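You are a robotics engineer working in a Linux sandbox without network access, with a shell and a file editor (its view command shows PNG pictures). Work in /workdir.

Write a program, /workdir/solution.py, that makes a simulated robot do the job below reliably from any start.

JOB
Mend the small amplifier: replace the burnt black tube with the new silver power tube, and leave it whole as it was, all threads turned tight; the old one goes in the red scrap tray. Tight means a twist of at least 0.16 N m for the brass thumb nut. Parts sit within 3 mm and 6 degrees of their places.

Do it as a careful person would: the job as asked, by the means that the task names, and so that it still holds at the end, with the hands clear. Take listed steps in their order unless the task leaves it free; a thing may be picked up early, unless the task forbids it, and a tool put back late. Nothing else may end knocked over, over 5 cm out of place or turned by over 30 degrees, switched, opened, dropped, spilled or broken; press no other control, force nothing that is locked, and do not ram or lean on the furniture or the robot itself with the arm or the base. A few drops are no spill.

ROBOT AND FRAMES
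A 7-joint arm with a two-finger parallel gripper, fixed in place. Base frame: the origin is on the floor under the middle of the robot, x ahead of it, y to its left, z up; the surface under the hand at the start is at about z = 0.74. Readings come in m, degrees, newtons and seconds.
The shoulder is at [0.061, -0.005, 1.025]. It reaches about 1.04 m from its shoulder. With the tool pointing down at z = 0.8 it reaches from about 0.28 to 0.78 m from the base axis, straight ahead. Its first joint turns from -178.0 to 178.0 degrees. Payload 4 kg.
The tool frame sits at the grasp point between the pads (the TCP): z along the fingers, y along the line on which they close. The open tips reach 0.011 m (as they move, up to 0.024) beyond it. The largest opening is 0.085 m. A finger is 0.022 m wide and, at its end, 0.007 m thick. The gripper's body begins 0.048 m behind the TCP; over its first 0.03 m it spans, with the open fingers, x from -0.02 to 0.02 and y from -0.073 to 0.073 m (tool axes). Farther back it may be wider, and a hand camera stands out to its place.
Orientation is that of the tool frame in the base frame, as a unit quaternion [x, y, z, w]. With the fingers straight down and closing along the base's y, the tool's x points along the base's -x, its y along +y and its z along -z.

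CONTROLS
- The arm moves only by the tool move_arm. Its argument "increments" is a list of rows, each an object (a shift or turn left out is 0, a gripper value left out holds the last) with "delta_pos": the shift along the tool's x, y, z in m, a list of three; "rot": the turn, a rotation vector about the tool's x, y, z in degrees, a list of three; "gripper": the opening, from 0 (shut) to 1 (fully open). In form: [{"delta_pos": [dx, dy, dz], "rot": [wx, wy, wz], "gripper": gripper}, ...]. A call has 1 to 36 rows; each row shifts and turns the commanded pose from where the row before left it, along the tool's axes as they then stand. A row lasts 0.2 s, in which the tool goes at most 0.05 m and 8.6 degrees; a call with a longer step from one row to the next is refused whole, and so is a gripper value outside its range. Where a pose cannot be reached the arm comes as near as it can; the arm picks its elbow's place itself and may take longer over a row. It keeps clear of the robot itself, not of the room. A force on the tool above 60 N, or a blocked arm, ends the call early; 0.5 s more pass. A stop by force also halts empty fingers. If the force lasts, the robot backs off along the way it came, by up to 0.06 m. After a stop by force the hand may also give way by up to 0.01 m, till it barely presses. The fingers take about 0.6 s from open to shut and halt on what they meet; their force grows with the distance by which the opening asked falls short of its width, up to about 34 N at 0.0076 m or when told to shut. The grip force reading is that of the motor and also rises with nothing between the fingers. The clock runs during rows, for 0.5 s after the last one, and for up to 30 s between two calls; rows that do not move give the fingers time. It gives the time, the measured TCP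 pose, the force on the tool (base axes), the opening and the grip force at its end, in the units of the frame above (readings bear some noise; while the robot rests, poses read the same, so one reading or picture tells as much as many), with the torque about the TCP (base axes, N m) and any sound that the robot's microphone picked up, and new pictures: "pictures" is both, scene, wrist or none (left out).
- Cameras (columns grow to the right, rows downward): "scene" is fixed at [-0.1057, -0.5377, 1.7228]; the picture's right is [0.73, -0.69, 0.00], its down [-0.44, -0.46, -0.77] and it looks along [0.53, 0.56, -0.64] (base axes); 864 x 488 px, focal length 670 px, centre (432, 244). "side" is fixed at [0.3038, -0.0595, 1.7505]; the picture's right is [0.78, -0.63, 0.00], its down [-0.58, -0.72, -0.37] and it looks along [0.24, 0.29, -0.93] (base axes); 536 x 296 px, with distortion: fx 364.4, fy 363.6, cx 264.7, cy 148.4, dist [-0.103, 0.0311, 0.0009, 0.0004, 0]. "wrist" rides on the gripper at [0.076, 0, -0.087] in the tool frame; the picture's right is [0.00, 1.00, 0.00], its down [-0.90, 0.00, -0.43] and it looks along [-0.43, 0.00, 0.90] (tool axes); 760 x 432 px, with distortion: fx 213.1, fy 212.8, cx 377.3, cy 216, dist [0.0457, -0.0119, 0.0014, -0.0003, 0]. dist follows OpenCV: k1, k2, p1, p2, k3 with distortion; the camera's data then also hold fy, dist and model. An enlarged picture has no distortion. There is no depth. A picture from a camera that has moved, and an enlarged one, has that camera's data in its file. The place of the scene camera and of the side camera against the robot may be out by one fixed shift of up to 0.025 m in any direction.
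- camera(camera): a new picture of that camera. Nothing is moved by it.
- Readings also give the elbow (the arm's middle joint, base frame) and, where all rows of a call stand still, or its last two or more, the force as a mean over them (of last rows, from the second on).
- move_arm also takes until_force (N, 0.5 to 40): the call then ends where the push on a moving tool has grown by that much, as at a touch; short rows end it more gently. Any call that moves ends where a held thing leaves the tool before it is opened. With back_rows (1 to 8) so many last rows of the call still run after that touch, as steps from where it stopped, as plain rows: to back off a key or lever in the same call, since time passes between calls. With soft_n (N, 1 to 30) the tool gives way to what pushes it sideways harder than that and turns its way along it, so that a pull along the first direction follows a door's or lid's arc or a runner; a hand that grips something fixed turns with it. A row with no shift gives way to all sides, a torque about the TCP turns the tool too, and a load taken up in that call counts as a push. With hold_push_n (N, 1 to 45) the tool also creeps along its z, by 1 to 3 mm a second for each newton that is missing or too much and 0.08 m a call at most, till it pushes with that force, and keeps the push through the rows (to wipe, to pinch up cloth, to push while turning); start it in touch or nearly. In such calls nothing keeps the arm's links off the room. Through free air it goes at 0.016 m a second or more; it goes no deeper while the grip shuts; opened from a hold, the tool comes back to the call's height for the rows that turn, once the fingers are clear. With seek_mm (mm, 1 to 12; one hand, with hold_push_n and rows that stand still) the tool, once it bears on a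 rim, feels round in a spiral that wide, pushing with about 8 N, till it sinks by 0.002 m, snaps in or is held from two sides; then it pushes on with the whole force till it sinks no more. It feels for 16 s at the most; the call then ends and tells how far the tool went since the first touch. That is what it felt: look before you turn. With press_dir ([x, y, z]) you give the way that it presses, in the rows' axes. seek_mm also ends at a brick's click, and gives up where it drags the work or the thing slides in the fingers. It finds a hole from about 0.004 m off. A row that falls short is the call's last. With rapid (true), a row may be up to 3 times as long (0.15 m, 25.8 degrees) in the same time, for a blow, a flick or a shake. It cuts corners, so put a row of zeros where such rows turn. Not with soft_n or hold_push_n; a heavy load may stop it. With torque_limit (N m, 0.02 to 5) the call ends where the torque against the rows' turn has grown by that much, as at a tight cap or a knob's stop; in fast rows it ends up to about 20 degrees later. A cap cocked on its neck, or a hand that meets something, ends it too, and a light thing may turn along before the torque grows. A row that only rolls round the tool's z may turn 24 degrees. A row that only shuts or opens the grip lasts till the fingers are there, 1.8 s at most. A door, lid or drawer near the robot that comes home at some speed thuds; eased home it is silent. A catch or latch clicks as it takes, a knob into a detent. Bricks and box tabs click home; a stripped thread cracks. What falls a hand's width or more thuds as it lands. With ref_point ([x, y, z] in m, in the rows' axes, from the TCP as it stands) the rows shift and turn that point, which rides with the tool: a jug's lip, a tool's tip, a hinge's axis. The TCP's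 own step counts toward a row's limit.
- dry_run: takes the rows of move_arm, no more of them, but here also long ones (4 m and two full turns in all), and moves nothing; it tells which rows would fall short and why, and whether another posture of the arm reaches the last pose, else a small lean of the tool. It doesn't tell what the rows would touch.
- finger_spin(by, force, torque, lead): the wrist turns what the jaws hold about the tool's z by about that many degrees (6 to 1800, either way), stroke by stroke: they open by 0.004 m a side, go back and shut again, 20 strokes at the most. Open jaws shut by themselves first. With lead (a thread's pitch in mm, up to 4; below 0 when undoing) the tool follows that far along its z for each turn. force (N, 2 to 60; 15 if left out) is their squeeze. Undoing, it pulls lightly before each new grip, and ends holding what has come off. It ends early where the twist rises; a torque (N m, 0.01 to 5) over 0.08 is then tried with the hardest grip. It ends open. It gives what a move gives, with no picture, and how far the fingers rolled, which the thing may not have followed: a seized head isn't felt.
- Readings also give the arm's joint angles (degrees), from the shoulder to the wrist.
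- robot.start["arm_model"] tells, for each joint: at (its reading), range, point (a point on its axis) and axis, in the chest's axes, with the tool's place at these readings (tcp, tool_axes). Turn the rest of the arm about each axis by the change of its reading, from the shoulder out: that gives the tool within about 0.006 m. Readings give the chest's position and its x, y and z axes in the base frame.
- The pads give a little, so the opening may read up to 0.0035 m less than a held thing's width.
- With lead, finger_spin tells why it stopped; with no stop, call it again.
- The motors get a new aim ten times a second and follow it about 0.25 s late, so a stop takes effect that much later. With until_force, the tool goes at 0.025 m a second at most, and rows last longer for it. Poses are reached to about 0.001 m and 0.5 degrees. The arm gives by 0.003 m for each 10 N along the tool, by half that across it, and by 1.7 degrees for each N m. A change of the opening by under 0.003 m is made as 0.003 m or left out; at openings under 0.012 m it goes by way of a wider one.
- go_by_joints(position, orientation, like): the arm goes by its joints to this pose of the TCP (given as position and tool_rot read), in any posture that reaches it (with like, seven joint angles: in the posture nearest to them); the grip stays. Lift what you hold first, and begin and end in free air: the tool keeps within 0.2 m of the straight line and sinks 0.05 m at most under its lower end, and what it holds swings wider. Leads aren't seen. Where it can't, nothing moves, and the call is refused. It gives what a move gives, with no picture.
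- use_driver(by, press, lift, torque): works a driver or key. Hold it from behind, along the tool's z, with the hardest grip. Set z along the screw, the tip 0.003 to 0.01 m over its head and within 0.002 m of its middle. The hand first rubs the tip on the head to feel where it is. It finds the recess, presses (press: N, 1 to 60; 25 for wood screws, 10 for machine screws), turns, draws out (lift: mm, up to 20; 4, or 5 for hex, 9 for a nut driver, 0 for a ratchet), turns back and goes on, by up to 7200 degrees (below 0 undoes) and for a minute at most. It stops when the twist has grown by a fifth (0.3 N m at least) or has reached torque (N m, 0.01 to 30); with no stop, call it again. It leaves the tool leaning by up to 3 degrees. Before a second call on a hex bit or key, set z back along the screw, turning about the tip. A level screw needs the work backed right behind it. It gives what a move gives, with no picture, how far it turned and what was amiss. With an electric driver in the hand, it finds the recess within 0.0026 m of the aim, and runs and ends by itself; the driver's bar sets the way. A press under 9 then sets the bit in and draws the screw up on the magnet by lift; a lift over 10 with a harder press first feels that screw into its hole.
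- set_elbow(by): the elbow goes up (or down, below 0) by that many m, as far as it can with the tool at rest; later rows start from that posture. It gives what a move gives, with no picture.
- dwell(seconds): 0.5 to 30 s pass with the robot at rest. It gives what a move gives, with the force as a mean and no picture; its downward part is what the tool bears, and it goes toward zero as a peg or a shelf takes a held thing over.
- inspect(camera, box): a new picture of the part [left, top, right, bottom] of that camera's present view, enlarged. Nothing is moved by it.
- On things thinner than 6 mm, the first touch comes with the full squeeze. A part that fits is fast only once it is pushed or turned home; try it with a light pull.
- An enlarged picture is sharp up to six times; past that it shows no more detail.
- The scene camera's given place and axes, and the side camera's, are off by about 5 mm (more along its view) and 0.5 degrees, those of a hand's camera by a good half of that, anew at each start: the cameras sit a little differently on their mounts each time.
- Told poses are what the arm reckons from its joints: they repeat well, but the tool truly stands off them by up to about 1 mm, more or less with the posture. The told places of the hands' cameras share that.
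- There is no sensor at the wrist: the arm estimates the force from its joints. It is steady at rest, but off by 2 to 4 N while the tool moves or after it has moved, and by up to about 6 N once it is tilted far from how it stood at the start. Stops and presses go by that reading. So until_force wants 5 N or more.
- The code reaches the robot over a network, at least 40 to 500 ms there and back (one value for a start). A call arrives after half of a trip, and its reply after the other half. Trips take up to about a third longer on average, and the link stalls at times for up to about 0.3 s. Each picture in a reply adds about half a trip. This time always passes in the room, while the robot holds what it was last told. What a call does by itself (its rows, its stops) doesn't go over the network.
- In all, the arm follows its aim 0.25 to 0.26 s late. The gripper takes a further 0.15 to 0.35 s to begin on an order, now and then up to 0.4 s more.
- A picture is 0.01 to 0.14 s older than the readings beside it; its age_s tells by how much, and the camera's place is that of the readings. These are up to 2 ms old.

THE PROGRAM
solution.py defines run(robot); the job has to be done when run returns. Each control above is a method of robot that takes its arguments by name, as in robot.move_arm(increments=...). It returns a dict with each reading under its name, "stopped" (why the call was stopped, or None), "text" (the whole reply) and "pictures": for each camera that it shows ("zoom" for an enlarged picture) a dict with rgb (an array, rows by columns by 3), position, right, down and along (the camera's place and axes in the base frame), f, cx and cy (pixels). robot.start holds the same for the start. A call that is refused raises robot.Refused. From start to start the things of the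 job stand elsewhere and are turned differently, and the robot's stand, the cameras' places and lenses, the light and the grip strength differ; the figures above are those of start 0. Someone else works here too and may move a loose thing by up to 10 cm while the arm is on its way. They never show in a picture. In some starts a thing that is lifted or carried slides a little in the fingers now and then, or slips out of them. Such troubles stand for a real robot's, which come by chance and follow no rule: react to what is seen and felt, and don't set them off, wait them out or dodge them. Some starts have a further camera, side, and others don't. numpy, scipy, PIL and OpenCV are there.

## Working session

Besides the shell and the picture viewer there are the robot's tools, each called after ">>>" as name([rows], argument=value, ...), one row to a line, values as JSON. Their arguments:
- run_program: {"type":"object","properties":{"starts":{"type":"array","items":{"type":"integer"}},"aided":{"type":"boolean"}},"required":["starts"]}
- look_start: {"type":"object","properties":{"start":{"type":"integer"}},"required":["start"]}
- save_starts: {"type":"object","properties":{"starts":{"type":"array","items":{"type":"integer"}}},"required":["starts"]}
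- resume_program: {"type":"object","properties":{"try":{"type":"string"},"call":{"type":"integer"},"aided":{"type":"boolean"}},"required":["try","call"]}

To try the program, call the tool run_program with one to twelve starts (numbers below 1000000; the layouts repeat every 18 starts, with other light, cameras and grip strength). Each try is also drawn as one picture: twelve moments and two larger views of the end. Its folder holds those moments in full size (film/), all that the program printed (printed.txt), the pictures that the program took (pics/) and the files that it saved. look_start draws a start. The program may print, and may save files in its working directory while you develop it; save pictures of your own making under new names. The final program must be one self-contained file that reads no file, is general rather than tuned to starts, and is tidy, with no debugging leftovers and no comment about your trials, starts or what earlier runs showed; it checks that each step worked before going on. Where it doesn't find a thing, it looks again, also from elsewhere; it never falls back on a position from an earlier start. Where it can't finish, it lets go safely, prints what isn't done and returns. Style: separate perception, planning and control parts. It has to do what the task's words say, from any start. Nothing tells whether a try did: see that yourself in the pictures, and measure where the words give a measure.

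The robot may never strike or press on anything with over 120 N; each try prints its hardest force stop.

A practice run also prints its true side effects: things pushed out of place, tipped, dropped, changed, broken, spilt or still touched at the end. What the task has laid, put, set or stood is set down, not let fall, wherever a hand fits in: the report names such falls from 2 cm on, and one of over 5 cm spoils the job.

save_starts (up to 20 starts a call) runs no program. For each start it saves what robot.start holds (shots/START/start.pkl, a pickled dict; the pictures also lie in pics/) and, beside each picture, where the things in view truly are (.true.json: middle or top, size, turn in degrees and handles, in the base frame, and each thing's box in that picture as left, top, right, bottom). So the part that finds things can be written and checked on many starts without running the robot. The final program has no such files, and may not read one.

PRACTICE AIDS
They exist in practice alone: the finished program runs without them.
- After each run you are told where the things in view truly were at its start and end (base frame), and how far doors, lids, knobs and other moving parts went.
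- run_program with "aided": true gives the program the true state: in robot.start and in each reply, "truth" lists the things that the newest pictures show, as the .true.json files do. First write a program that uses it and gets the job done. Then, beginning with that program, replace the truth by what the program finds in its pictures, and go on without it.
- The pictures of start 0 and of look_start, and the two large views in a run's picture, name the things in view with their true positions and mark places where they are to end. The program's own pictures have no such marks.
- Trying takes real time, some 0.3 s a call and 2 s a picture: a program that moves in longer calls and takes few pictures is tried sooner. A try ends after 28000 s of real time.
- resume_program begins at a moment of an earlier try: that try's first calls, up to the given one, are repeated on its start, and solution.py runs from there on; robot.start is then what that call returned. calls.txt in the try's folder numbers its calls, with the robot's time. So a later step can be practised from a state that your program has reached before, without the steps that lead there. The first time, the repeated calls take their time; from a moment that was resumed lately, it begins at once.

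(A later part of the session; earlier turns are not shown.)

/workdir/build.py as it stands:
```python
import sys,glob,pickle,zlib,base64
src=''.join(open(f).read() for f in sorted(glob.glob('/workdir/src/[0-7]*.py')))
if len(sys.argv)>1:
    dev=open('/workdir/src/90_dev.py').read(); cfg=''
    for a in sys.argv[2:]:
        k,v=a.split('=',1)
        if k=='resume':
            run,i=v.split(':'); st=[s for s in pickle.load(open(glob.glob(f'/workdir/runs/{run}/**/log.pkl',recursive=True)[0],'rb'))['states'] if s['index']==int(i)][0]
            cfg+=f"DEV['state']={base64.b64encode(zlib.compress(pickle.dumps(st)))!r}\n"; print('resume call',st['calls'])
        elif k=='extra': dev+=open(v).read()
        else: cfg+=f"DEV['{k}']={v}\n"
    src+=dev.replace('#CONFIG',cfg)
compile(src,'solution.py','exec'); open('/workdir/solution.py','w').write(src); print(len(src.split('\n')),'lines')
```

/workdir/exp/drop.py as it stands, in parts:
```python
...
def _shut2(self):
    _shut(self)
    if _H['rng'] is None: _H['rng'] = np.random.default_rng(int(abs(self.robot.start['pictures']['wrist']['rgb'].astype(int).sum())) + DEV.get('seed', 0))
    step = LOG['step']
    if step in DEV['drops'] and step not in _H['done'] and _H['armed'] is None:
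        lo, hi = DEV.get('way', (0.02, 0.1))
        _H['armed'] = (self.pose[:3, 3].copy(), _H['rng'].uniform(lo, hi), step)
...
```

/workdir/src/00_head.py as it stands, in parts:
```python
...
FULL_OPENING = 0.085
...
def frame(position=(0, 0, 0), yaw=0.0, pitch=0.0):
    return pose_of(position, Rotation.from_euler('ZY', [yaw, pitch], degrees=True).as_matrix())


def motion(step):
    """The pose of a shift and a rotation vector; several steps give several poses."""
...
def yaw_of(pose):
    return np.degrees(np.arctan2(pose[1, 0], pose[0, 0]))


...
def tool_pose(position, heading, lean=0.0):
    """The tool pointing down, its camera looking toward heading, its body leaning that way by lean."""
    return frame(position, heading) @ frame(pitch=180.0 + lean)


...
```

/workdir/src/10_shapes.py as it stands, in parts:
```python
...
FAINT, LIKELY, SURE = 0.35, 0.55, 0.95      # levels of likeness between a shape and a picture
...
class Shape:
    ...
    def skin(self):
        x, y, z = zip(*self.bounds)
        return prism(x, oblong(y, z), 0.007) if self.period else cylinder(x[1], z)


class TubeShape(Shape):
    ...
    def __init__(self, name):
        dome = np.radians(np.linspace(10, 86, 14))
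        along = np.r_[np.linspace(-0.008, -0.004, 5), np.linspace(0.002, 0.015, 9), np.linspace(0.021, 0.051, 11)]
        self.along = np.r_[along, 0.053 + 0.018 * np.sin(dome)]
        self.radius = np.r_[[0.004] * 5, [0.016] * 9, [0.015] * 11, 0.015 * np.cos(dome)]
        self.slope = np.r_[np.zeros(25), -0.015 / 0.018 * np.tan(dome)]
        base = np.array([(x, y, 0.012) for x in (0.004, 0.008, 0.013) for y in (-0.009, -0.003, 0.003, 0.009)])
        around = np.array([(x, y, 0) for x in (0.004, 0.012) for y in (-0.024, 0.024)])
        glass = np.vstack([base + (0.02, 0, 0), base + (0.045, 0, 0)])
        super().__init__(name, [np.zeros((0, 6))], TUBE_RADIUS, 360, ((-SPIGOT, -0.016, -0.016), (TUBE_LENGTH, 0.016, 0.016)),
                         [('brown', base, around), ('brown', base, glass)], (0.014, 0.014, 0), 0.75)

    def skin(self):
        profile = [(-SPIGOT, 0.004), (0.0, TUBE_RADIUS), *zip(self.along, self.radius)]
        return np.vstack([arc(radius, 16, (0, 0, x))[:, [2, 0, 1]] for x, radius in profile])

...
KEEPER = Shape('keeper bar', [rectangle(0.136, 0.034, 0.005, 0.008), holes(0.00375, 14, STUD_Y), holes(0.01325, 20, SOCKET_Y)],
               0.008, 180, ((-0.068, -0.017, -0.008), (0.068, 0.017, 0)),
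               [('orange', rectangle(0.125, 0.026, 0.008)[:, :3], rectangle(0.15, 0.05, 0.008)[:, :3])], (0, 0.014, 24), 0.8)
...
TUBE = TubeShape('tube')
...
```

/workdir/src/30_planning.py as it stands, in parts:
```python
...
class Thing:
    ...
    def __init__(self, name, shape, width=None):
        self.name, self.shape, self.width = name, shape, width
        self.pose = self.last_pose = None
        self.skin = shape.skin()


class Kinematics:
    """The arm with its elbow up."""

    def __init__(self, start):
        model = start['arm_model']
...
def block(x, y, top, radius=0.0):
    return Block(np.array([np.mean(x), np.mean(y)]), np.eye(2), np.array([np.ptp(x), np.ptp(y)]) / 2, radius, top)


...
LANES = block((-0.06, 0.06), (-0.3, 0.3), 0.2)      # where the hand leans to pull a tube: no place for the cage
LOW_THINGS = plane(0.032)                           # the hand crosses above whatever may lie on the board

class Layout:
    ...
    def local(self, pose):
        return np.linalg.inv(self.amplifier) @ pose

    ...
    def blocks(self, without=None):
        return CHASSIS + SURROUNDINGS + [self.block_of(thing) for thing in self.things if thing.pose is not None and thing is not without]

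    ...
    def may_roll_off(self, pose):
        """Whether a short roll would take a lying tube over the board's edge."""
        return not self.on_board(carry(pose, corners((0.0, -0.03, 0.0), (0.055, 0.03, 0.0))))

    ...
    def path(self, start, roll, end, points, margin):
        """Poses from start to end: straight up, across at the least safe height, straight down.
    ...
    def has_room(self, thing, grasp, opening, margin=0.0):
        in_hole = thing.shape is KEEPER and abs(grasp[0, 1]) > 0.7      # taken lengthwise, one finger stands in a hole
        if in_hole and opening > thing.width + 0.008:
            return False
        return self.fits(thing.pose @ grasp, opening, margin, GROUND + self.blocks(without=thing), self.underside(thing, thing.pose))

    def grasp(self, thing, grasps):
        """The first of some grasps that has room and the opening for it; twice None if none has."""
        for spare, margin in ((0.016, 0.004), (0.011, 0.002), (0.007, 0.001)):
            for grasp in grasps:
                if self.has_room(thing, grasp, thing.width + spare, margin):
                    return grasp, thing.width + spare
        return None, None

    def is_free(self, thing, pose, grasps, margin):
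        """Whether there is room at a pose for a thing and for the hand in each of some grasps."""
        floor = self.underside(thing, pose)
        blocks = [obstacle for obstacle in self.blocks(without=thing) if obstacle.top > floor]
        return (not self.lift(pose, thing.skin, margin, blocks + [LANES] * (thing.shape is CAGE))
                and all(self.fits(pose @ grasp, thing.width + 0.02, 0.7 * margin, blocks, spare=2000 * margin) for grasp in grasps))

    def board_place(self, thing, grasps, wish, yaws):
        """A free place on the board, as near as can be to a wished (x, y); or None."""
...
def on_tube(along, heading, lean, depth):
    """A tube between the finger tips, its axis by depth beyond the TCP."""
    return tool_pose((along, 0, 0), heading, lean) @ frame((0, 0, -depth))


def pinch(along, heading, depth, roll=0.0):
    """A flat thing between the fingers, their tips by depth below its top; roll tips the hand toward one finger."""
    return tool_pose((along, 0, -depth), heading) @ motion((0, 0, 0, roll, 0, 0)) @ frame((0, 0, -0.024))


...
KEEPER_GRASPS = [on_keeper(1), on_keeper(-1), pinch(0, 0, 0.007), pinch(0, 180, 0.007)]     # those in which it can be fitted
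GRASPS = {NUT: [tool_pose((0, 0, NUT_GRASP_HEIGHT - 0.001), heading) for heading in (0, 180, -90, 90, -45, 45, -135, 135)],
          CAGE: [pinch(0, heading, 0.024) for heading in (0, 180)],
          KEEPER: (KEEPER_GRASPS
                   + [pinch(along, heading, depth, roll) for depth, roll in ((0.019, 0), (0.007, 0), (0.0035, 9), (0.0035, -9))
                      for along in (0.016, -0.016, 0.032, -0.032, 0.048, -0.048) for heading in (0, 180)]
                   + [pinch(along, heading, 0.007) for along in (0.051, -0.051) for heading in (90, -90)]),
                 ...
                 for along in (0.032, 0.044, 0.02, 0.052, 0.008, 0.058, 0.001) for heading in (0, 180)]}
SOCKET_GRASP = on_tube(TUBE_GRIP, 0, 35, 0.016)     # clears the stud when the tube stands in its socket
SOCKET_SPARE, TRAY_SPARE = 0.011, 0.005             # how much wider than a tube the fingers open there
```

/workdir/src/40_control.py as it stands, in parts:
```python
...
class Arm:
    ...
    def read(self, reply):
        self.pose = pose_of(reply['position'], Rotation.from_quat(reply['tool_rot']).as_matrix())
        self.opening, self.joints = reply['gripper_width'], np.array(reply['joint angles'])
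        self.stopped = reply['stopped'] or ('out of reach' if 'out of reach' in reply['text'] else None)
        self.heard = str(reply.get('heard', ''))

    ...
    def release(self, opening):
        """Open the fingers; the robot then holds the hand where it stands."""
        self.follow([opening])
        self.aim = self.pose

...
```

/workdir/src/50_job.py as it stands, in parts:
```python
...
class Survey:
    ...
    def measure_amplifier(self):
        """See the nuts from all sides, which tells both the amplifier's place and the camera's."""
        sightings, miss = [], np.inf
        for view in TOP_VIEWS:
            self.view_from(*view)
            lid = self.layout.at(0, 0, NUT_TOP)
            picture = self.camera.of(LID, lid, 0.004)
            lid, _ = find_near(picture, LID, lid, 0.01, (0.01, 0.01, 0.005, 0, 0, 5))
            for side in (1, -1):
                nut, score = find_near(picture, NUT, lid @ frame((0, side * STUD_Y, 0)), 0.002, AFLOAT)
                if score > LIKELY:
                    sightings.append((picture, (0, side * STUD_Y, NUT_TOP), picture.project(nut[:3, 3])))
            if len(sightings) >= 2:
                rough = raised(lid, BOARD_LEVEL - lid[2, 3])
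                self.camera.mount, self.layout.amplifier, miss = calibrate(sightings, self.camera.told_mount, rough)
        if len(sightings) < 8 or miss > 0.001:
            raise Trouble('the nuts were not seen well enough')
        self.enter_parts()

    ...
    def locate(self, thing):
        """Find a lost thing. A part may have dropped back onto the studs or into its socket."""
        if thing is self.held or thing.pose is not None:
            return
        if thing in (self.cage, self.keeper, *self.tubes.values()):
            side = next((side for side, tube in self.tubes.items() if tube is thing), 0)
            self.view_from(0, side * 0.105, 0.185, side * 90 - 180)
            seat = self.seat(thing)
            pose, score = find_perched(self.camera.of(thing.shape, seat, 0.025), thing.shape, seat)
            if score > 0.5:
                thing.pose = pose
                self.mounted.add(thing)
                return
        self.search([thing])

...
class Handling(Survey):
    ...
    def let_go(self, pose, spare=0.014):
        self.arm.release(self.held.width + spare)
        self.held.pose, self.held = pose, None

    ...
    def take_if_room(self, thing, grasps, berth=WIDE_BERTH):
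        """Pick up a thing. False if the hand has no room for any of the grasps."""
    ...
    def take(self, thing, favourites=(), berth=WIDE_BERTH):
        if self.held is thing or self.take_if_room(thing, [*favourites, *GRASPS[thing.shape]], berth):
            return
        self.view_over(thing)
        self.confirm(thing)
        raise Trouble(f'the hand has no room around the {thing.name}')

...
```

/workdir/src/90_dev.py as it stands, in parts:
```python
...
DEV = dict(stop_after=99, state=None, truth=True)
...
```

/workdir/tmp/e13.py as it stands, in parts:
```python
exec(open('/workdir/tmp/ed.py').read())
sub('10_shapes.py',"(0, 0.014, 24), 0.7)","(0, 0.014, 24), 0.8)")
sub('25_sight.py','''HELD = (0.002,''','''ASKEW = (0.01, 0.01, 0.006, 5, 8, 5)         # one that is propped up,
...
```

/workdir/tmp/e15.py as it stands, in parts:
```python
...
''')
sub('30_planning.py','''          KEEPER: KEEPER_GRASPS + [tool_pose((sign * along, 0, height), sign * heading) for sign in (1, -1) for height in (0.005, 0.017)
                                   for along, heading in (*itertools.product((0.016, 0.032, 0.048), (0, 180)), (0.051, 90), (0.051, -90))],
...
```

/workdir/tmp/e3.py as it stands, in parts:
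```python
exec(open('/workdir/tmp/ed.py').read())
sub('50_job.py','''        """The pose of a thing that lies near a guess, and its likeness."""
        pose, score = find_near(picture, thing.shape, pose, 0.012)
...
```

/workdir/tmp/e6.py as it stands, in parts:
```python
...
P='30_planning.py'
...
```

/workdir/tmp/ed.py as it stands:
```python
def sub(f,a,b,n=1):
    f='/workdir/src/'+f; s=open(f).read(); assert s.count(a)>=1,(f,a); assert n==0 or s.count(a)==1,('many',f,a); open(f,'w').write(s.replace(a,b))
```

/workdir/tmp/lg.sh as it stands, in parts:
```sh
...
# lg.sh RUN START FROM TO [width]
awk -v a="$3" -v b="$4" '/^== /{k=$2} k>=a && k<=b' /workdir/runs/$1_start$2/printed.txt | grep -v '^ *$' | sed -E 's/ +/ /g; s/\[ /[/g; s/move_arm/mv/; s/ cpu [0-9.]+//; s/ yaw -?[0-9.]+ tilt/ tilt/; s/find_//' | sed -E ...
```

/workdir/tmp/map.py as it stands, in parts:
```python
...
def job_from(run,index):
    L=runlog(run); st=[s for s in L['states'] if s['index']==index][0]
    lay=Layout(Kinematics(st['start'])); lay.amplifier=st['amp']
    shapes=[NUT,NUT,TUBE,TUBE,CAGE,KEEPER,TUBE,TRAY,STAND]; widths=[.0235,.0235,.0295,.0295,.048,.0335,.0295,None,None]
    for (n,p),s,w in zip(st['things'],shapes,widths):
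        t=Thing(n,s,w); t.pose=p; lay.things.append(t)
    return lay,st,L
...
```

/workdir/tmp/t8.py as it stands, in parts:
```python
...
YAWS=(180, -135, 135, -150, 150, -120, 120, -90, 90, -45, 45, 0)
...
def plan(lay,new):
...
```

View /workdir/tmp/a.png

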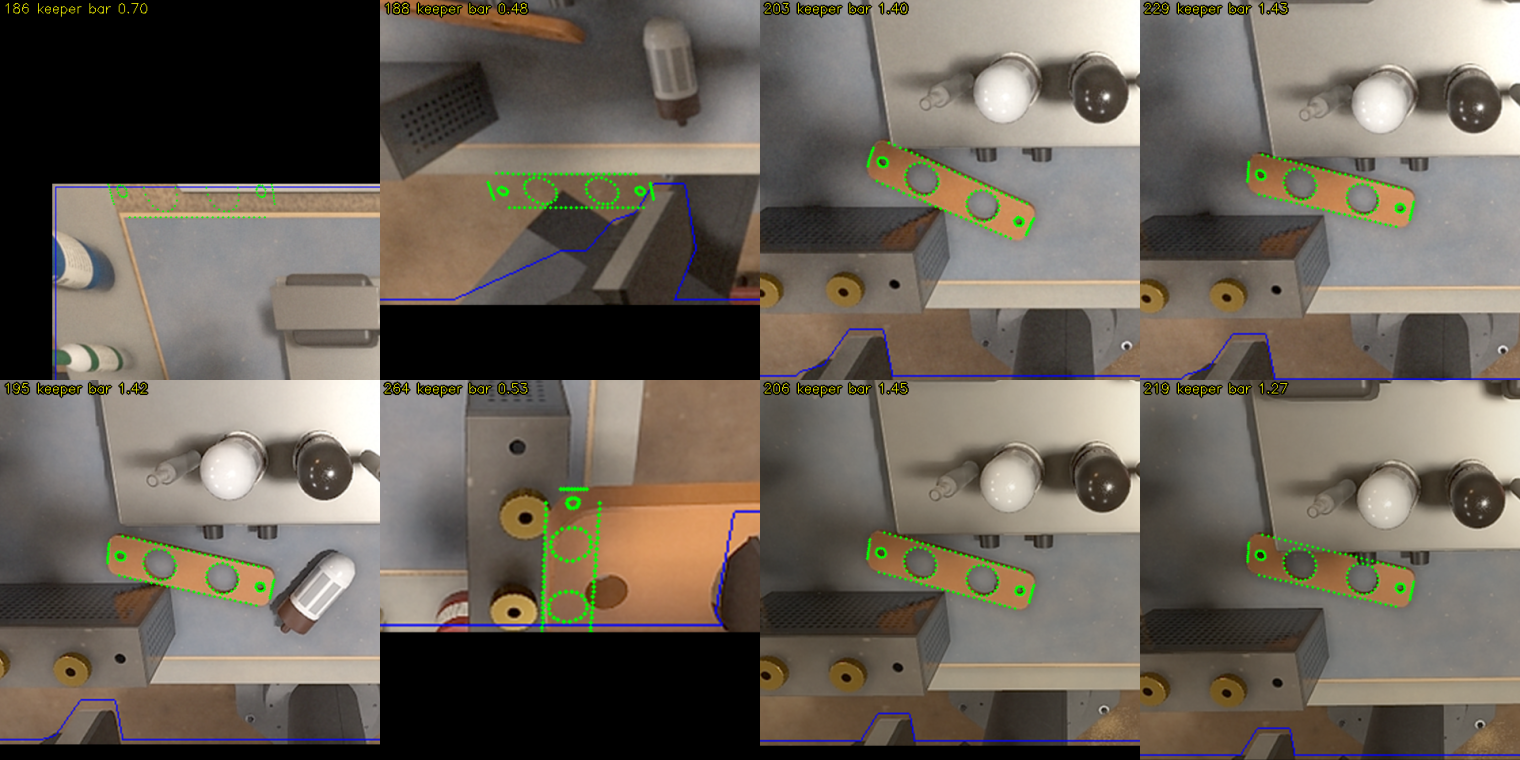

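```bash
cd /workdir; cat > tmp/t20.py <<'E'
import sys; argv=sys.argv; sys.argv=sys.argv[:1]
exec(open('/workdir/tmp/map.py').read())
def loc(L,p): q=L.local(p); return f"({q[0,3]*1000:.0f},{q[1,3]*1000:.0f},{q[2,3]*1000:.0f},{yaw_of(q):.0f})"
G=(KEEPER_GRASPS+[pinch(along, heading, depth) for depth in (0.019,0.007) for along in (0.016, -0.016, 0.032, -0.032, 0.048, -0.048,0.058,-0.058) for heading in (0, 180)])
H=[pinch(along, heading, 0.007)@frame(pitch=lean) for lean in (0,) for along in (0.051, -0.051) for heading in (90, -90)]
H2=[pinch(along, heading, 0.005)@frame((0,0,0.024),0,lean)@frame((0,0,-0.024)) for lean in (12,-12) for along in (0.051, -0.051) for heading in (90, -90)]
import os
for d in sorted(glob.glob('/workdir/runs/02[123]_*')):
    run=os.path.basename(d)
    try: lay,st,L=job_from(run,8)
    except Exception: continue
    k=lay.things[5]
    ev=[e for e in L['events'] if e['shape']=='keeper bar' and e['step']==8 and e['f']=='find_around' and e['score']>1.15]
    if not ev: continue
    k.pose=ev[0]['pose']; cage=lay.things[4]; keep=[(t,t.pose) for t in (cage,*lay.things[:2])]; out=[]
    for with_cage in (1,0):
        for t,p in keep: t.pose=p if with_cage else None
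        out.append([int(lay.grasp(k,g)[0] is not None) for g in (G,H,H2)])
    print(run,loc(lay,k.pose),out)
E
python3 tmp/t20.py
```

```text
021_start49 (-118,44,8,49) [[1, 1, 1], [1, 1, 1]]
021_start50 (-38,67,58,67) [[1, 1, 1], [1, 1, 1]]
021_start51 (-91,73,8,78) [[0, 0, 1], [0, 1, 1]]
021_start52 (-28,68,58,174) [[1, 0, 1], [1, 1, 1]]
021_start53 (-88,77,8,76) [[0, 0, 1], [0, 1, 1]]
021_start55 (-94,73,8,73) [[1, 1, 1], [1, 1, 1]]
021_start57 (-26,65,58,1) [[1, 1, 1], [1, 1, 1]]
022_start49 (-29,64,58,2) [[1, 1, 1], [1, 1, 1]]
022_start50 (-40,68,58,66) [[1, 1, 1], [1, 1, 1]]
022_start52 (-28,67,58,170) [[1, 0, 1], [1, 1, 1]]
022_start53 (-81,88,8,78) [[0, 0, 0], [1, 1, 1]]
022_start57 (-28,65,58,173) [[1, 1, 1], [1, 1, 1]]
023_start49 (-30,60,58,5) [[1, 1, 1], [1, 1, 1]]
023_start51 (-30,62,58,0) [[1, 1, 1], [1, 1, 1]]
023_start52 (-91,85,8,64) [[1, 1, 1], [1, 1, 1]]
023_start53 (-92,76,8,77) [[0, 0, 1], [0, 1, 1]]
023_start55 (-33,72,58,70) [[1, 1, 1], [1, 1, 1]]
023_start57 (-85,88,8,74) [[0, 0, 1], [0, 1, 1]]
```

```bash
cd /workdir; grep -H -A1 "SLIDE silver\|SLIDE burnt" runs/0{15,16,17,18,19,20,21,22,23}_*/printed.txt | sed 's/runs\///; s/\/printed.txt//' | grep -v "^--" | cut -c1-215
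```

```text
015_start3:    !!SLIDE silver power tube [-2.5 -0.2 -1.5] now [ 0.3 -0.1 17.1] tilt 89 yaw 177.0
015_start3-    <224> find_in_fingers tube s=1.25 [-113.9  -93.5   37.1] yaw -135.4 el 0.5 moved [ 1.4  0.7 -0.8  0.   0.  -0.6] TRUE d=[1.5 2.  0. ] yaw 177.0 tilt 89 cpu 0.4
016_start30:    !!SLIDE silver power tube [-4.6  0.9 -0.9] now [ 1.5  1.  19.3] tilt 2 yaw -106.0
016_start30-    <205> find_in_fingers tube s=0.86 [  0.6 -21.1 175.8] yaw -138.0 el 89.3 moved [ 2.1 -0.5 -5.5  0.   0.   0.4] TRUE d=[ 1.6  3.5 -1. ] yaw -106.0 tilt 2 cpu 0.3
016_start31:    !!SLIDE silver power tube [-2.2  0.  -1.6] now [ 1.9  0.2 17. ] tilt 90 yaw -1.0
016_start31-    <287> find_in_fingers tube s=1.13 [-112.8 -108.6   35.3] yaw 134.6 el 0.1 moved [ 2.5  0.3  0.  -0.  -0.  -0.4] TRUE d=[ 1.7 -0.6 -0.7] yaw -1.0 tilt 90 cpu 0.4
020_start44:    !!SLIDE silver power tube [ 2.7 -0.  -0.1] now [-21.4  -0.8  10.9] tilt 90 yaw -92.0
020_start44-    <216> find_in_fingers tube s=0.88 [ -10.  -249.8   35.3] yaw 179.7 el 0.0 moved [-0. -0.  0. -0.  0.  0.] TRUE d=[-1.4 -0.6 -2. ] yaw -92.0 tilt 90 cpu 0.4
023_start50:    !!SLIDE silver power tube [-4.3 -0.9  4.2] now [ 1.  -0.2 23.4] tilt 0 yaw 85.0
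023_start50-    <271> find_in_fingers tube s=0.69 [ -0.1 -25.3 173.5] yaw 8.5 el 89.5 moved [-0.4  0.5 -0.   0.   0.  -0.4] TRUE d=[-0.8 -5.2 -1.5] yaw 85.0 tilt 0 cpu 0.4
```

```bash
cd /workdir; cat > tmp/e4.py <<'E'
exec(open('/workdir/tmp/ed.py').read())
sub('10_shapes.py',"(0.014, 0.014, 0), 0.75)","(0.014, 0.014, 0), 0.6)")
sub('50_job.py',"            if score > 0.5:\n","            if score > LIKELY:\n")
sub('30_planning.py','''        in_hole = thing.shape is KEEPER and abs(grasp[0, 1]) > 0.7      # taken lengthwise, one finger stands in a hole
        if in_hole and opening > thing.width + 0.008:
''','''        if opening > thing.widest_opening(grasp):
''')
sub('30_planning.py','''        self.skin = shape.skin()

''','''        self.skin = shape.skin()

    def widest_opening(self, grasp):
        """How far the fingers can open in a grasp: where the keeper bar is taken lengthwise, one stands in a hole."""
        return self.width + 0.008 if self.shape is KEEPER and abs(grasp[0, 1]) > 0.7 else FULL_OPENING

''')
sub('50_job.py',"self.arm.release(self.held.width + spare)","self.arm.release(min(self.held.width + spare, self.held.widest_opening(np.linalg.inv(self.grip))))")
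sub('30_planning.py','''def pinch(along, heading, depth, roll=0.0):
    """A flat thing between the fingers, their tips by depth below its top; roll tips the hand toward one finger."""
    return tool_pose((along, 0, -depth), heading) @ motion((0, 0, 0, roll, 0, 0)) @ frame((0, 0, -0.024))
''','''def pinch(along, heading, depth, lean=0.0):
    """A flat thing between the fingers, their tips by depth below its top."""
    return tool_pose((along, 0, -depth), heading, lean) @ frame((0, 0, -0.024))
''')
s=open('/workdir/src/30_planning.py').read()
a=s.index("          KEEPER: (KEEPER_GRASPS"); b=s.index("SOCKET_GRASP = ")
s=s[:a]+'''          KEEPER: KEEPER_GRASPS + [pinch(along * end, heading, depth) for depth in (0.019, 0.007)
                                   for along in (0.016, 0.032, 0.048) for end in (1, -1) for heading in (0, 180)],
          TUBE: tube_grasps(0.032, 0.044, 0.02)}
AWKWARD_GRASPS = {KEEPER: [pinch(0.057 * end, heading, 0.007) for end in (1, -1) for heading in (0, 180)]
                  + [pinch(0.051 * end, heading, depth, lean) for depth, lean in ((0.007, 0), (0.005, 12), (0.005, -12))
                     for end in (1, -1) for heading in (90, -90)],
                  TUBE: tube_grasps(0.052, 0.008, 0.058, 0.001)}
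'''+s[b:]
s=s.replace('''def pinch(''','''def tube_grasps(*places):
    return [on_tube(along, heading, lean, depth) for depth in (0.012, 0.017) for lean in (0, 15, -15, 30, -30)
            for along in places for heading in (0, 180)]


def pinch(''')
open('/workdir/src/30_planning.py','w').write(s)
sub('50_job.py','''        if self.held is thing or self.take_if_room(thing, [*favourites, *GRASPS[thing.shape]], berth):
''','''        choices = [*favourites, *GRASPS[thing.shape]], AWKWARD_GRASPS.get(thing.shape, [])
        if self.held is thing or any(self.take_if_room(thing, grasps, berth) for grasps in choices):
''')
E
python3 tmp/e4.py; cat tmp/t8.py | head -40
```

```text
import sys; argv=sys.argv; sys.argv=sys.argv[:1]
exec(open('/workdir/tmp/map.py').read())
import re,os
from multiprocessing import Pool
YAWS=(180, -135, 135, -150, 150, -120, 120, -90, 90, -45, 45, 0)
def loc(L,p): q=L.local(p); return f"({q[0,3]*1000:.0f},{q[1,3]*1000:.0f},{yaw_of(q):.0f})"
def state(layout):
    for d in sorted(glob.glob('/workdir/runs/0[12]*_start*'),reverse=True):
        n=int(d.split('start')[1]); r=int(d.split('/')[-1][:3])
        if n%18!=layout or r==19: continue
        try:
            lay,st,L=job_from(d.split('/')[-1],10 if r>=20 else 9)
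            if len(lay.things)==9 and lay.things[3].pose is not None: return d.split('/')[-1],lay
        except Exception as e: pass
def plan(lay,new):
    out=loc(lay,new.pose)
    for k in range(4):
        if lay.grasp(new,[SOCKET_GRASP])[0] is not None: return out+' OK'
        g,o=lay.grasp(new,GRASPS[TUBE])
        if g is None: return out+' NOGRASP'
        for i,ng in enumerate((SOCKET_GRASP,GRASPS[TUBE][0],g)):
            p=lay.board_place(new,[ng,g],(-.09,-.12),YAWS)
            if p is not None: break
        else: return out+' NOPLACE'
        new.pose=p; out+=f' >{i}'+loc(lay,p)
    return out+' LOOP'
def one(s):
    r=state(s)
    if r is None: return f'{s} none'
    name,lay=r; new=lay.things[6]; rng=np.random.default_rng(s); outs=[]
    p0=new.pose
    for k in range(int(argv[1])):
        t0=time.time()
        if k:
            while True:
                p=lay.at(rng.uniform(-.17,.1),rng.uniform(-.27,.05),.016,rng.uniform(-180,180))
                if lay.on_board(carry(p,new.skin)) and lay.is_free(new,p,[],.008): break
            new.pose=p
        outs.append(plan(lay,new)+f' {time.time()-t0:.0f}s')
    return f'{s} {name} '+' | '.join(outs)
```

```bash
cd /workdir; sed -i "s/        if g is None: return out+' NOGRASP'/        if g is None: g,o=lay.grasp(new,AWKWARD_GRASPS[TUBE]); out+=' AWK'\n        if g is None: return out+' NOGRASP'/" tmp/t8.py; python3 tmp/t8.py 2 | cut -c1-200; cat >> exp/drop.py <<'E'
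E
python3 - <<'E'
s=open('/workdir/exp/drop.py').read()
s=s.replace("lo, hi = DEV.get('way', (0.02, 0.1))","lo, hi = (0.012, 0.035) if step in (4, 5) else DEV.get('way', (0.02, 0.1))")
open('/workdir/exp/drop.py','w').write(s)
E
python3 build.py dev extra=exp/drop.py "drops=(4,6,9,11,12,14)" "way=(0.02,0.12)" seed=2
```

```text
0 023_start54 (31,-195,180) OK 0s | (61,-259,83) OK 0s
1 023_start55 (-33,-238,173) >0(-90,-90,-135) OK 1s | (-163,-29,14) >0(-90,-90,-135) OK 0s
2 023_start56 (-136,-203,72) AWK >0(110,-150,-135) OK 15s | (-145,-78,82) OK 0s
3 020_start39 (129,191,-179) OK 0s | (-147,-194,108) >0(-70,-150,150) OK 21s
4 022_start58 (-127,18,-78) OK 0s | (-148,-76,-44) >0(-90,-110,180) OK 0s
5 020_start41 (-139,-59,3) >1(-110,-110,-135) >0(90,230,-135) OK 120s | (58,-144,-3) AWK NOGRASP 3s
6 020_start42 (30,184,179) AWK >0(-10,-230,180) OK 31s | (-85,-20,118) >0(-70,-90,-120) OK 24s
7 020_start43 (-87,-63,151) >0(-90,-130,150) OK 1s | (-160,-105,-12) >0(-110,-110,-135) OK 17s
8 020_start44 (-152,-174,28) >0(-90,-130,150) OK 3s | (-41,-193,-87) >0(-90,-130,150) OK 1s
9 020_start45 (-165,-15,-9) >0(-110,-90,-90) OK 26s | (-89,-33,-79) AWK NOGRASP 4s
10 020_start28 (15,-173,-136) OK 0s | (88,-204,118) >0(10,-170,-135) OK 3s
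11 017_start11 (-129,-220,-54) >0(-110,-110,-135) OK 14s | (-135,-110,37) >0(-90,-110,150) OK 0s
12 020_start48 (129,-170,-134) OK 0s | (-102,33,-112) >0(130,-170,-135) OK 13s
13 023_start49 (-126,-130,-15) >0(-90,-90,-135) OK 1s | (-110,-94,80) >0(-90,-90,-135) OK 1s
14 023_start50 (-90,-89,-119) OK 0s | (-124,-8,59) >0(-90,-30,180) OK 2s
15 023_start51 (-42,-191,-49) >0(-90,-110,180) OK 0s | (-100,-55,-153) >0(-90,-110,180) OK 0s
16 022_start52 (129,-170,-135) OK 0s | (-133,-147,97) OK 0s
17 018_start35 (-121,6,-46) >0(130,-190,180) OK 13s | (58,-218,21) >0(130,-190,180) OK 13s
1954 lines
```

```bash
cd /workdir; cat > tmp/e5.py <<'E'
exec(open('/workdir/tmp/ed.py').read())
sub('30_planning.py','''LOW_THINGS = plane''','''PARKING = [block((-0.155, -0.105), (0.095, 0.245), 0.104), block((-0.055, 0.0), (0.04, 0.175), 0.058)]     # for the cage and the keeper bar
LOW_THINGS = plane''')
sub('30_planning.py',"blocks = [obstacle for obstacle in self.blocks(without=thing) if obstacle.top > floor]","blocks = [obstacle for obstacle in self.blocks(without=thing) + PARKING * (thing.shape is TUBE) if obstacle.top > floor]")
E
python3 tmp/e5.py; cat > tmp/t21.py <<'E'
import sys; argv=sys.argv; sys.argv=sys.argv[:1]
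src=open('/workdir/tmp/t8.py').read(); exec(src[src.index('exec(open'):src.index('def one(s)')])
def one(run):
    try: lay,st,L=job_from(run,3); lay10,_,_=job_from(run,10)
    except Exception as e: return None
    new=lay.things[6]; out=run+' '+loc(lay,new.pose); t0=time.time()
    if not lay.may_roll_off(new.pose): return None
    g,o=lay.grasp(new,[SOCKET_GRASP,*GRASPS[TUBE]])
    if g is None: out+=' stays'
    else:
        for i,ng in enumerate((SOCKET_GRASP,GRASPS[TUBE][0],g)):
            p=lay.board_place(new,[ng,g],(-.09,-.12),YAWS)
            if p is not None: break
        new.pose=p; out+=f' >{i} {time.time()-t0:.0f}s'
    lay10.things[6].pose=new.pose
    return out+' || '+plan(lay10,lay10.things[6])
runs=[os.path.basename(d) for d in sorted(glob.glob('/workdir/runs/02[023]_*'))]
with Pool(2) as P:
    for r in P.map(one,runs):
        if r: print(r)
E
python3 tmp/t21.py
```

```text
020_start14 (-139,-200,124) >0 1s || (-90,-90,-120) OK
020_start28 (-127,-230,-49) >0 2s || (10,-170,-135) OK
020_start34 (-148,-226,116) >0 12s || (130,-170,-135) OK
020_start39 (-197,-131,10) >0 16s || (-70,-150,150) OK
020_start42 (-173,-229,79) >0 22s || (-10,-210,-135) OK
020_start48 (-167,-207,40) >0 12s || (130,-170,-135) OK
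022_start50 (-141,-200,124) >0 1s || (-90,-90,-120) OK
022_start52 (-147,-225,116) >0 11s || (130,-170,-135) OK
022_start54 (-100,-260,160) >0 4s || (30,-190,180) OK
023_start50 (-142,-200,124) >0 2s || (-90,-90,-120) OK
023_start54 (-99,-260,160) >0 4s || (30,-190,180) OK
```

```bash
cd /workdir; sed -i "s/print('\\\\n' \* 40 + ' ' \* 3000); print('SUMMARY'/print('\\\\n' * 40 + ' ' * 3000); print('SUMMARY'/" src/90_dev.py; python3 build.py dev extra=exp/drop.py "drops=(4,9,11,12,14)" "way=(0.02,0.12)" seed=2
```

```text
1955 lines
```

>>> run_program(starts=[41,42,39,51,53,55,57,58], aided=true)

```text
start 41: the program ran to its end; ended at 1093 s after 540 calls; force stops 0; side effects: none; picture: runs/025_start41/film.png
truly, at the start (base frame, m): tube cage middle [0.43, 0.324, 0.843], turned -45.0 degrees; silver power tube middle [0.393, 0.205, 0.763], turned 48.0 degrees; brass thumb nut middle [0.389, 0.365, 0.895], turned -45.0 degrees; brass thumb nut middle [0.471, 0.283, 0.895], turned -45.0 degrees; scrap top [0.588, 0.189, 0.751], turned -169.0 degrees; fretboard oil bottle middle [0.2, 0.518, 0.78], turned -45.0 degrees; fret wax bottle middle [0.147, 0.465, 0.766], turned -45.0 degrees; string cleaner bottle middle [0.249, 0.568, 0.782], turned -45.0 degrees; guitar polish bottle middle [0.302, 0.621, 0.79], turned -45.0 degrees; amplifier chassis middle [0.446, 0.34, 0.823], turned -45.0 degrees; black foam pad middle [0.072, 0.739, 0.851]; blue job board middle [0.43, 0.31, 0.75], turned -45.0 degrees
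truly, at the end (base frame, m): tube cage middle [0.43, 0.324, 0.843], turned -45.0 degrees; silver power tube middle [0.448, 0.305, 0.84], turned -61.0 degrees; brass thumb nut middle [0.388, 0.365, 0.895], turned -41.0 degrees; brass thumb nut middle [0.47, 0.283, 0.895], turned -41.0 degrees; burnt black tube middle [0.587, 0.186, 0.767], turned -82.0 degrees; scrap top [0.587, 0.189, 0.751], turned -169.0 degrees; amplifier chassis middle [0.445, 0.34, 0.823], turned -45.0 degrees; blue job board middle [0.43, 0.31, 0.75], turned -45.0 degrees; red scrap tray middle [0.587, 0.189, 0.762], turned -169.0 degrees; fretboard oil bottle middle [0.2, 0.518, 0.78], turned -45.0 degrees; fret wax bottle middle [0.147, 0.465, 0.766], turned -45.0 degrees; amplifier leaflet middle [0.627, 0.508, 0.873], turned -45.0 degrees; string cleaner bottle middle [0.249, 0.568, 0.782], turned -45.0 degrees
                                                                                                                                                                                                                                                                                                                                                                                                                                                                                                                                                                                                                                                                                                                                                                                                                                                                                                                                                                                                                                                                                                                                                                                                                                                                                                                                                                                                                                                                                                                                                     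                                                                                                                                                                                                                                                                                                                                                                                                                                                                                                                                                                                                                                                                                                                                                                                                                         
SUMMARY ['4:dropped', '9:dropped', '11:dropped', '12:dropped', 'FINISHED'] ['DROP4:30mm@81', 'pop@208', 'thud@210', 'DROP9:99mm@214', 'snap@291', 'DROP11:103mm@307', 'DROP12:51mm@353'] t 1092.5 calls 540 burnt -1

start 42: the program ran to its end; ended at 610 s after 313 calls; force stops 0; side effects: none; picture: runs/025_start42/film.png
truly, at the start (base frame, m): tube cage middle [0.533, -0.125, 0.843], turned -90.0 degrees; silver power tube middle [0.365, -0.324, 0.763], turned 78.0 degrees; brass thumb nut middle [0.533, -0.067, 0.895], turned -90.0 degrees; brass thumb nut middle [0.533, -0.183, 0.895], turned -90.0 degrees; scrap top [0.593, -0.335, 0.751], turned -90.0 degrees; amplifier chassis middle [0.555, -0.125, 0.823], turned -90.0 degrees; fretboard oil bottle middle [0.508, 0.175, 0.78], turned -90.0 degrees; fret wax bottle middle [0.433, 0.175, 0.766], turned -90.0 degrees; blue job board middle [0.523, -0.135, 0.75], turned -90.0 degrees; string cleaner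 bottle middle [0.578, 0.175, 0.782], turned -90.0 degrees
truly, at the end (base frame, m): tube keeper bar middle [0.497, 0.018, 0.783], turned -109.0 degrees; tube cage middle [0.403, 0.044, 0.793], turned -90.0 degrees; silver power tube middle [0.533, -0.1, 0.84], turned -90.0 degrees; silver power tube middle [0.533, -0.152, 0.84], turned -110.0 degrees; brass thumb nut middle [0.404, 0.073, 0.845], turned -60.0 degrees; brass thumb nut middle [0.404, 0.017, 0.845], turned -49.0 degrees; burnt black tube middle [0.593, -0.334, 0.767], turned 27.0 degrees; scrap top [0.593, -0.335, 0.751], turned -90.0 degrees; fretboard oil bottle middle [0.508, 0.175, 0.78], turned -90.0 degrees; fret wax bottle middle [0.433, 0.175, 0.766], turned -90.0 degrees; amplifier chassis middle [0.555, -0.126, 0.823], turned -90.0 degrees; blue job board middle [0.523, -0.135, 0.75], turned -90.0 degrees; string cleaner bottle middle [0.578, 0.175, 0.782], turned -90.0 degrees; guitar polish bottle middle [0.653, 0.175, 0.79], turned -90.0 degrees; amplifier leaflet middle [0.803, -0.135, 0.873], turned -90.0 degrees; red scrap tray middle [0.593, -0.335, 0.762], turned -90.0 degrees
                                                                                                                                                                                                                                                                                                                                                                                                                                                                                                                                                                                                                                                                                                                                                                                                                                                                                                                                                                                                                                                                                                                                                                                                                                                             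                                                                                                                                                                                                                                                                                                                                                                                                                                                                                                                                                                                                                                                                                                                                                                                                                                                                                               
SUMMARY ['4:dropped', '9:dropped', '11:dropped', '11:the hand has no room around the keeper bar', '11:the hand has no room around the keeper bar', '11:the hand has no room around the keeper bar', '11:the hand has no room around the keeper bar', '11:the hand has no room around the keeper bar', 'GAVE UP'] ['DROP4:19mm@98', 'pop@225', 'thud@227', 'DROP9:106mm@231', 'snap@275', 'DROP11:65mm@291'] t 609.7 calls 313 burnt -1

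start 39: the program ran to its end; ended at 1083 s after 549 calls; force stops 0; side effects: none; picture: runs/025_start39/film.png
truly, at the start (base frame, m): tube cage middle [0.465, 0.359, 0.843], turned -45.0 degrees; silver power tube middle [0.435, 0.152, 0.761], turned -36.0 degrees; brass thumb nut middle [0.424, 0.4, 0.895], turned -45.0 degrees; brass thumb nut middle [0.506, 0.318, 0.895], turned -45.0 degrees; scrap top [0.656, 0.253, 0.751], turned -45.0 degrees; amplifier chassis middle [0.481, 0.375, 0.823], turned -45.0 degrees; blue job board middle [0.465, 0.345, 0.75], turned -45.0 degrees
truly, at the end (base frame, m): tube cage middle [0.465, 0.36, 0.843], turned -45.0 degrees; silver power tube middle [0.483, 0.341, 0.84], turned -30.0 degrees; brass thumb nut middle [0.424, 0.4, 0.895], turned -34.0 degrees; brass thumb nut middle [0.506, 0.318, 0.895], turned -38.0 degrees; burnt black tube middle [0.651, 0.253, 0.766], turned -142.0 degrees; scrap top [0.656, 0.253, 0.751], turned -45.0 degrees; amplifier chassis middle [0.481, 0.375, 0.823], turned -45.0 degrees; blue job board middle [0.465, 0.345, 0.75], turned -45.0 degrees; red scrap tray middle [0.656, 0.253, 0.762], turned -45.0 degrees; fretboard oil bottle middle [0.235, 0.554, 0.78], turned -45.0 degrees; fret wax bottle middle [0.182, 0.501, 0.766], turned -45.0 degrees; amplifier leaflet middle [0.663, 0.543, 0.873], turned -45.0 degrees; string cleaner bottle middle [0.285, 0.603, 0.782], turned -45.0 degrees
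                                                                                                                                                                                                                                                                                                                                                                                                                                                                                                                                                                                                                                                                                                                                                                                                                                                                                                                                                                                                                                                                                                                                                                                                                                                                                                                                                                                                                                                                                                                                                                                                                                                                                                                                                                                                                                                                                                                                                                                                                                                                                                                                                                                                                                                                                                                                                                                           
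SUMMARY ['4:dropped', '9:dropped', '11:dropped', '12:dropped', 'FINISHED'] ['DROP4:32mm@98', 'pop@225', 'DROP9:60mm@231', 'snap@276', 'DROP11:63mm@292', 'DROP12:30mm@366'] t 1082.6 calls 549 burnt -1

start 51: the program ran to its end; ended at 1298 s after 533 calls; force stops 0; side effects: none; picture: runs/025_start51/film.png
truly, at the start (base frame, m): tube cage middle [0.683, 0.025, 0.843], turned -90.0 degrees; silver power tube middle [0.661, -0.19, 0.763], turned -49.0 degrees; brass thumb nut middle [0.683, 0.083, 0.895], turned -90.0 degrees; brass thumb nut middle [0.683, -0.033, 0.895], turned -90.0 degrees; scrap top [0.743, -0.185, 0.751], turned -90.0 degrees
truly, at the end (base frame, m): tube cage middle [0.683, 0.024, 0.843], turned -90.0 degrees; silver power tube middle [0.683, -0.001, 0.84], turned -62.0 degrees; brass thumb nut middle [0.683, 0.083, 0.895], turned -66.0 degrees; brass thumb nut middle [0.683, -0.033, 0.895], turned -82.0 degrees; burnt black tube middle [0.741, -0.182, 0.766], turned 173.0 degrees; scrap top [0.743, -0.185, 0.751], turned -90.0 degrees; amplifier chassis middle [0.705, 0.025, 0.823], turned -90.0 degrees; blue job board middle [0.673, 0.015, 0.75], turned -90.0 degrees; red scrap tray middle [0.743, -0.185, 0.762], turned -90.0 degrees; fretboard oil bottle middle [0.658, 0.325, 0.78], turned -90.0 degrees; fret wax bottle middle [0.583, 0.325, 0.766], turned -90.0 degrees; amplifier leaflet middle [0.953, 0.015, 0.873], turned -90.0 degrees; string cleaner bottle middle [0.728, 0.325, 0.782], turned -90.0 degrees
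                                                                                                                                                                                                                                                                                                                                                                                                                                                                                                                                                                                                                                                                                                                                                                                                                                                                                                                                                                                                                                                                                                                                                                                                                                                                                                                                                                                                                                                                                                                                                                                                                                                                                                                                                                                                                                                                                                                                                                                                                                                                                                                                                                                                                                                                                                                                                                                           
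SUMMARY ['4:dropped', '9:dropped', '11:dropped', '12:dropped', 'FINISHED'] ['DROP4:27mm@81', 'pop@208', 'DROP9:47mm@214', 'snap@282', 'DROP11:39mm@298', 'DROP12:95mm@347'] t 1298.2 calls 533 burnt -1

start 53: the program ran to its end; ended at 1259 s after 546 calls; force stops 0; side effects: none; picture: runs/025_start53/film.png
truly, at the start (base frame, m): tube cage middle [0.633, 0.075, 0.843], turned -90.0 degrees; silver power tube middle [0.532, 0.059, 0.763], turned -46.0 degrees; brass thumb nut middle [0.633, 0.133, 0.895], turned -90.0 degrees; brass thumb nut middle [0.633, 0.017, 0.895], turned -90.0 degrees; scrap top [0.625, -0.141, 0.751], turned 91.0 degrees
truly, at the end (base frame, m): tube cage middle [0.634, 0.076, 0.843], turned -90.0 degrees; silver power tube middle [0.633, 0.05, 0.84], turned -64.0 degrees; brass thumb nut middle [0.633, 0.134, 0.895], turned -61.0 degrees; brass thumb nut middle [0.633, 0.018, 0.895], turned -79.0 degrees; burnt black tube middle [0.623, -0.139, 0.766], turned 175.0 degrees; scrap top [0.625, -0.141, 0.751], turned 91.0 degrees; amplifier chassis middle [0.655, 0.075, 0.823], turned -90.0 degrees; blue job board middle [0.623, 0.065, 0.75], turned -90.0 degrees; red scrap tray middle [0.625, -0.141, 0.762], turned 91.0 degrees; fretboard oil bottle middle [0.608, 0.375, 0.78], turned -90.0 degrees; fret wax bottle middle [0.533, 0.375, 0.766], turned -90.0 degrees; amplifier leaflet middle [0.903, 0.065, 0.873], turned -90.0 degrees; string cleaner bottle middle [0.678, 0.375, 0.782], turned -90.0 degrees
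                                                                                                                                                                                                                                                                                                                                                                                                                                                                                                                                                                                                                                                                                                                                                                                                                                                                                                                                                                                                                                                                                                                                                                                                                                                                                                                                                                                                                                                                                                                                                                                                                                                                                                                                                                                                                                                                                                                                                                                                                                                                                                                                                                                                                                                                                                                                                                             
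SUMMARY ['4:dropped', '9:dropped', '11:dropped', '12:dropped', 'FINISHED'] ['DROP4:24mm@81', 'pop@208', 'thud@210', 'DROP9:100mm@214', 'snap@278', 'DROP11:110mm@294', 'DROP12:69mm@361'] t 1259.3 calls 546 burnt -1

start 55: the program ran to its end; ended at 1218 s after 545 calls; force stops 0; side effects: none; picture: runs/025_start55/film.png
truly, at the start (base frame, m): tube cage middle [0.571, 0.395, 0.843], turned -45.0 degrees; silver power tube middle [0.692, 0.183, 0.763], turned -141.0 degrees; brass thumb nut middle [0.53, 0.436, 0.895], turned -45.0 degrees; brass thumb nut middle [0.612, 0.354, 0.895], turned -45.0 degrees; scrap top [0.762, 0.289, 0.751], turned -45.0 degrees
truly, at the end (base frame, m): tube cage middle [0.571, 0.394, 0.843], turned -45.0 degrees; silver power tube middle [0.589, 0.376, 0.84], turned -26.0 degrees; brass thumb nut middle [0.529, 0.436, 0.895], turned -60.0 degrees; brass thumb nut middle [0.611, 0.354, 0.895], turned -38.0 degrees; burnt black tube middle [0.76, 0.289, 0.766], turned 53.0 degrees; scrap top [0.762, 0.289, 0.751], turned -45.0 degrees; amplifier chassis middle [0.586, 0.411, 0.823], turned -45.0 degrees; blue job board middle [0.571, 0.381, 0.75], turned -45.0 degrees; red scrap tray middle [0.762, 0.289, 0.762], turned -45.0 degrees; fretboard oil bottle middle [0.341, 0.589, 0.78], turned -45.0 degrees; fret wax bottle middle [0.288, 0.536, 0.766], turned -45.0 degrees; amplifier leaflet middle [0.769, 0.579, 0.873], turned -45.0 degrees; string cleaner bottle middle [0.391, 0.639, 0.782], turned -45.0 degrees
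                                                                                                                                                                                                                                                                                                                                                                                                                                                                                                                                                                                                                                                                                                                                                                                                                                                                                                                                                                                                                                                                                                                                                                                                                                                                                                                                                                                                                                                                                                                                                                                                                                                                                                                                                                                                                                                                                                                                                                                                                                                                                                                                                                                                                                                                                                                                                                                          
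SUMMARY ['4:dropped', '9:dropped', '11:dropped', '12:dropped', 'FINISHED'] ['DROP4:30mm@81', 'pop@208', 'DROP9:86mm@214', 'snap@279', 'DROP11:106mm@296', 'DROP12:38mm@363'] t 1218.1 calls 545 burnt -1

start 57: the program ran to its end; ended at 1089 s after 527 calls; force stops 0; side effects: none; picture: runs/025_start57/film.png
truly, at the start (base frame, m): tube cage middle [0.465, 0.359, 0.843], turned -45.0 degrees; silver power tube middle [0.435, 0.152, 0.761], turned -36.0 degrees; brass thumb nut middle [0.424, 0.4, 0.895], turned -45.0 degrees; brass thumb nut middle [0.506, 0.318, 0.895], turned -45.0 degrees; scrap top [0.656, 0.253, 0.751], turned -45.0 degrees; amplifier chassis middle [0.481, 0.375, 0.823], turned -45.0 degrees
truly, at the end (base frame, m): tube cage middle [0.463, 0.36, 0.843], turned -46.0 degrees; silver power tube middle [0.483, 0.341, 0.84], turned -31.0 degrees; brass thumb nut middle [0.424, 0.401, 0.895], turned -10.0 degrees; brass thumb nut middle [0.506, 0.319, 0.895], turned -47.0 degrees; burnt black tube middle [0.653, 0.254, 0.766], turned -141.0 degrees; scrap top [0.656, 0.254, 0.751], turned -45.0 degrees; amplifier chassis middle [0.48, 0.376, 0.823], turned -45.0 degrees; blue job board middle [0.465, 0.346, 0.75], turned -45.0 degrees; red scrap tray middle [0.656, 0.254, 0.762], turned -45.0 degrees; fretboard oil bottle middle [0.235, 0.554, 0.78], turned -45.0 degrees; fret wax bottle middle [0.182, 0.501, 0.766], turned -45.0 degrees; amplifier leaflet middle [0.663, 0.543, 0.873], turned -45.0 degrees; string cleaner bottle middle [0.285, 0.603, 0.782], turned -45.0 degrees
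                                                                                                                                                                                                                                                                                                                                                                                                                                                                                                                                                                                                                                                                                                                                                                                                                                                                                                                                                                                                                                                                                                                                                                                                                                                                                                                                                                                                                                                                                                                                                                                                                                                                                                                                                                                                                                                                                                                                                                                                                                                                                                                                                                                                                                                                                                                                                                                         
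SUMMARY ['4:dropped', '9:dropped', '11:dropped', '12:dropped', 'FINISHED'] ['DROP4:16mm@100', 'pop@227', 'DROP9:55mm@233', 'snap@279', 'DROP11:107mm@295', 'DROP12:49mm@340'] t 1089.1 calls 527 burnt -1

start 58: the program ran to its end; ended at 1209 s after 548 calls; force stops 0; side effects: none; picture: runs/025_start58/film.png
truly, at the start (base frame, m): tube cage middle [0.536, -0.43, 0.843], turned -135.0 degrees; silver power tube middle [0.441, -0.352, 0.763], turned -123.0 degrees; brass thumb nut middle [0.577, -0.389, 0.895], turned -135.0 degrees; brass thumb nut middle [0.495, -0.471, 0.895], turned -135.0 degrees; scrap top [0.349, -0.581, 0.751], turned 29.0 degrees; fret wax bottle middle [0.677, -0.147, 0.766], turned -135.0 degrees
truly, at the end (base frame, m): tube cage middle [0.537, -0.43, 0.843], turned -135.0 degrees; silver power tube middle [0.518, -0.448, 0.84], turned -122.0 degrees; brass thumb nut middle [0.577, -0.389, 0.895], turned -105.0 degrees; brass thumb nut middle [0.495, -0.471, 0.895], turned -168.0 degrees; burnt black tube middle [0.351, -0.58, 0.766], turned -52.0 degrees; scrap top [0.35, -0.581, 0.751], turned 29.0 degrees; amplifier chassis middle [0.552, -0.446, 0.823], turned -135.0 degrees; blue job board middle [0.522, -0.43, 0.75], turned -135.0 degrees; red scrap tray middle [0.35, -0.581, 0.762], turned 29.0 degrees; fretboard oil bottle middle [0.73, -0.2, 0.78], turned -135.0 degrees; fret wax bottle middle [0.677, -0.147, 0.766], turned -135.0 degrees; amplifier leaflet middle [0.72, -0.628, 0.873], turned -135.0 degrees; string cleaner bottle middle [0.78, -0.249, 0.782], turned -135.0 degrees
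                                                                                                                                                                                                                                                                                                                                                                                                                                                                                                                                                                                                                                                                                                                                                                                                                                                                                                                                                                                                                                                                                                                                                                                                                                                                                                                                                                                                                                                                                                                                                                                                                                                                                                                                                                                                                                                                                                                                                                                                                                                                                                                                                                                                                                                                                                                                        
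SUMMARY ['4:dropped', '9:dropped', '11:dropped', '11:the fingers did not close on the keeper bar', '12:dropped', 'FINISHED'] ['DROP4:24mm@81', 'pop@208', 'DROP9:37mm@214', 'snap@262', 'DROP11:63mm@278', 'DROP12:110mm@361'] t 1208.4 calls 548 burnt -1
```

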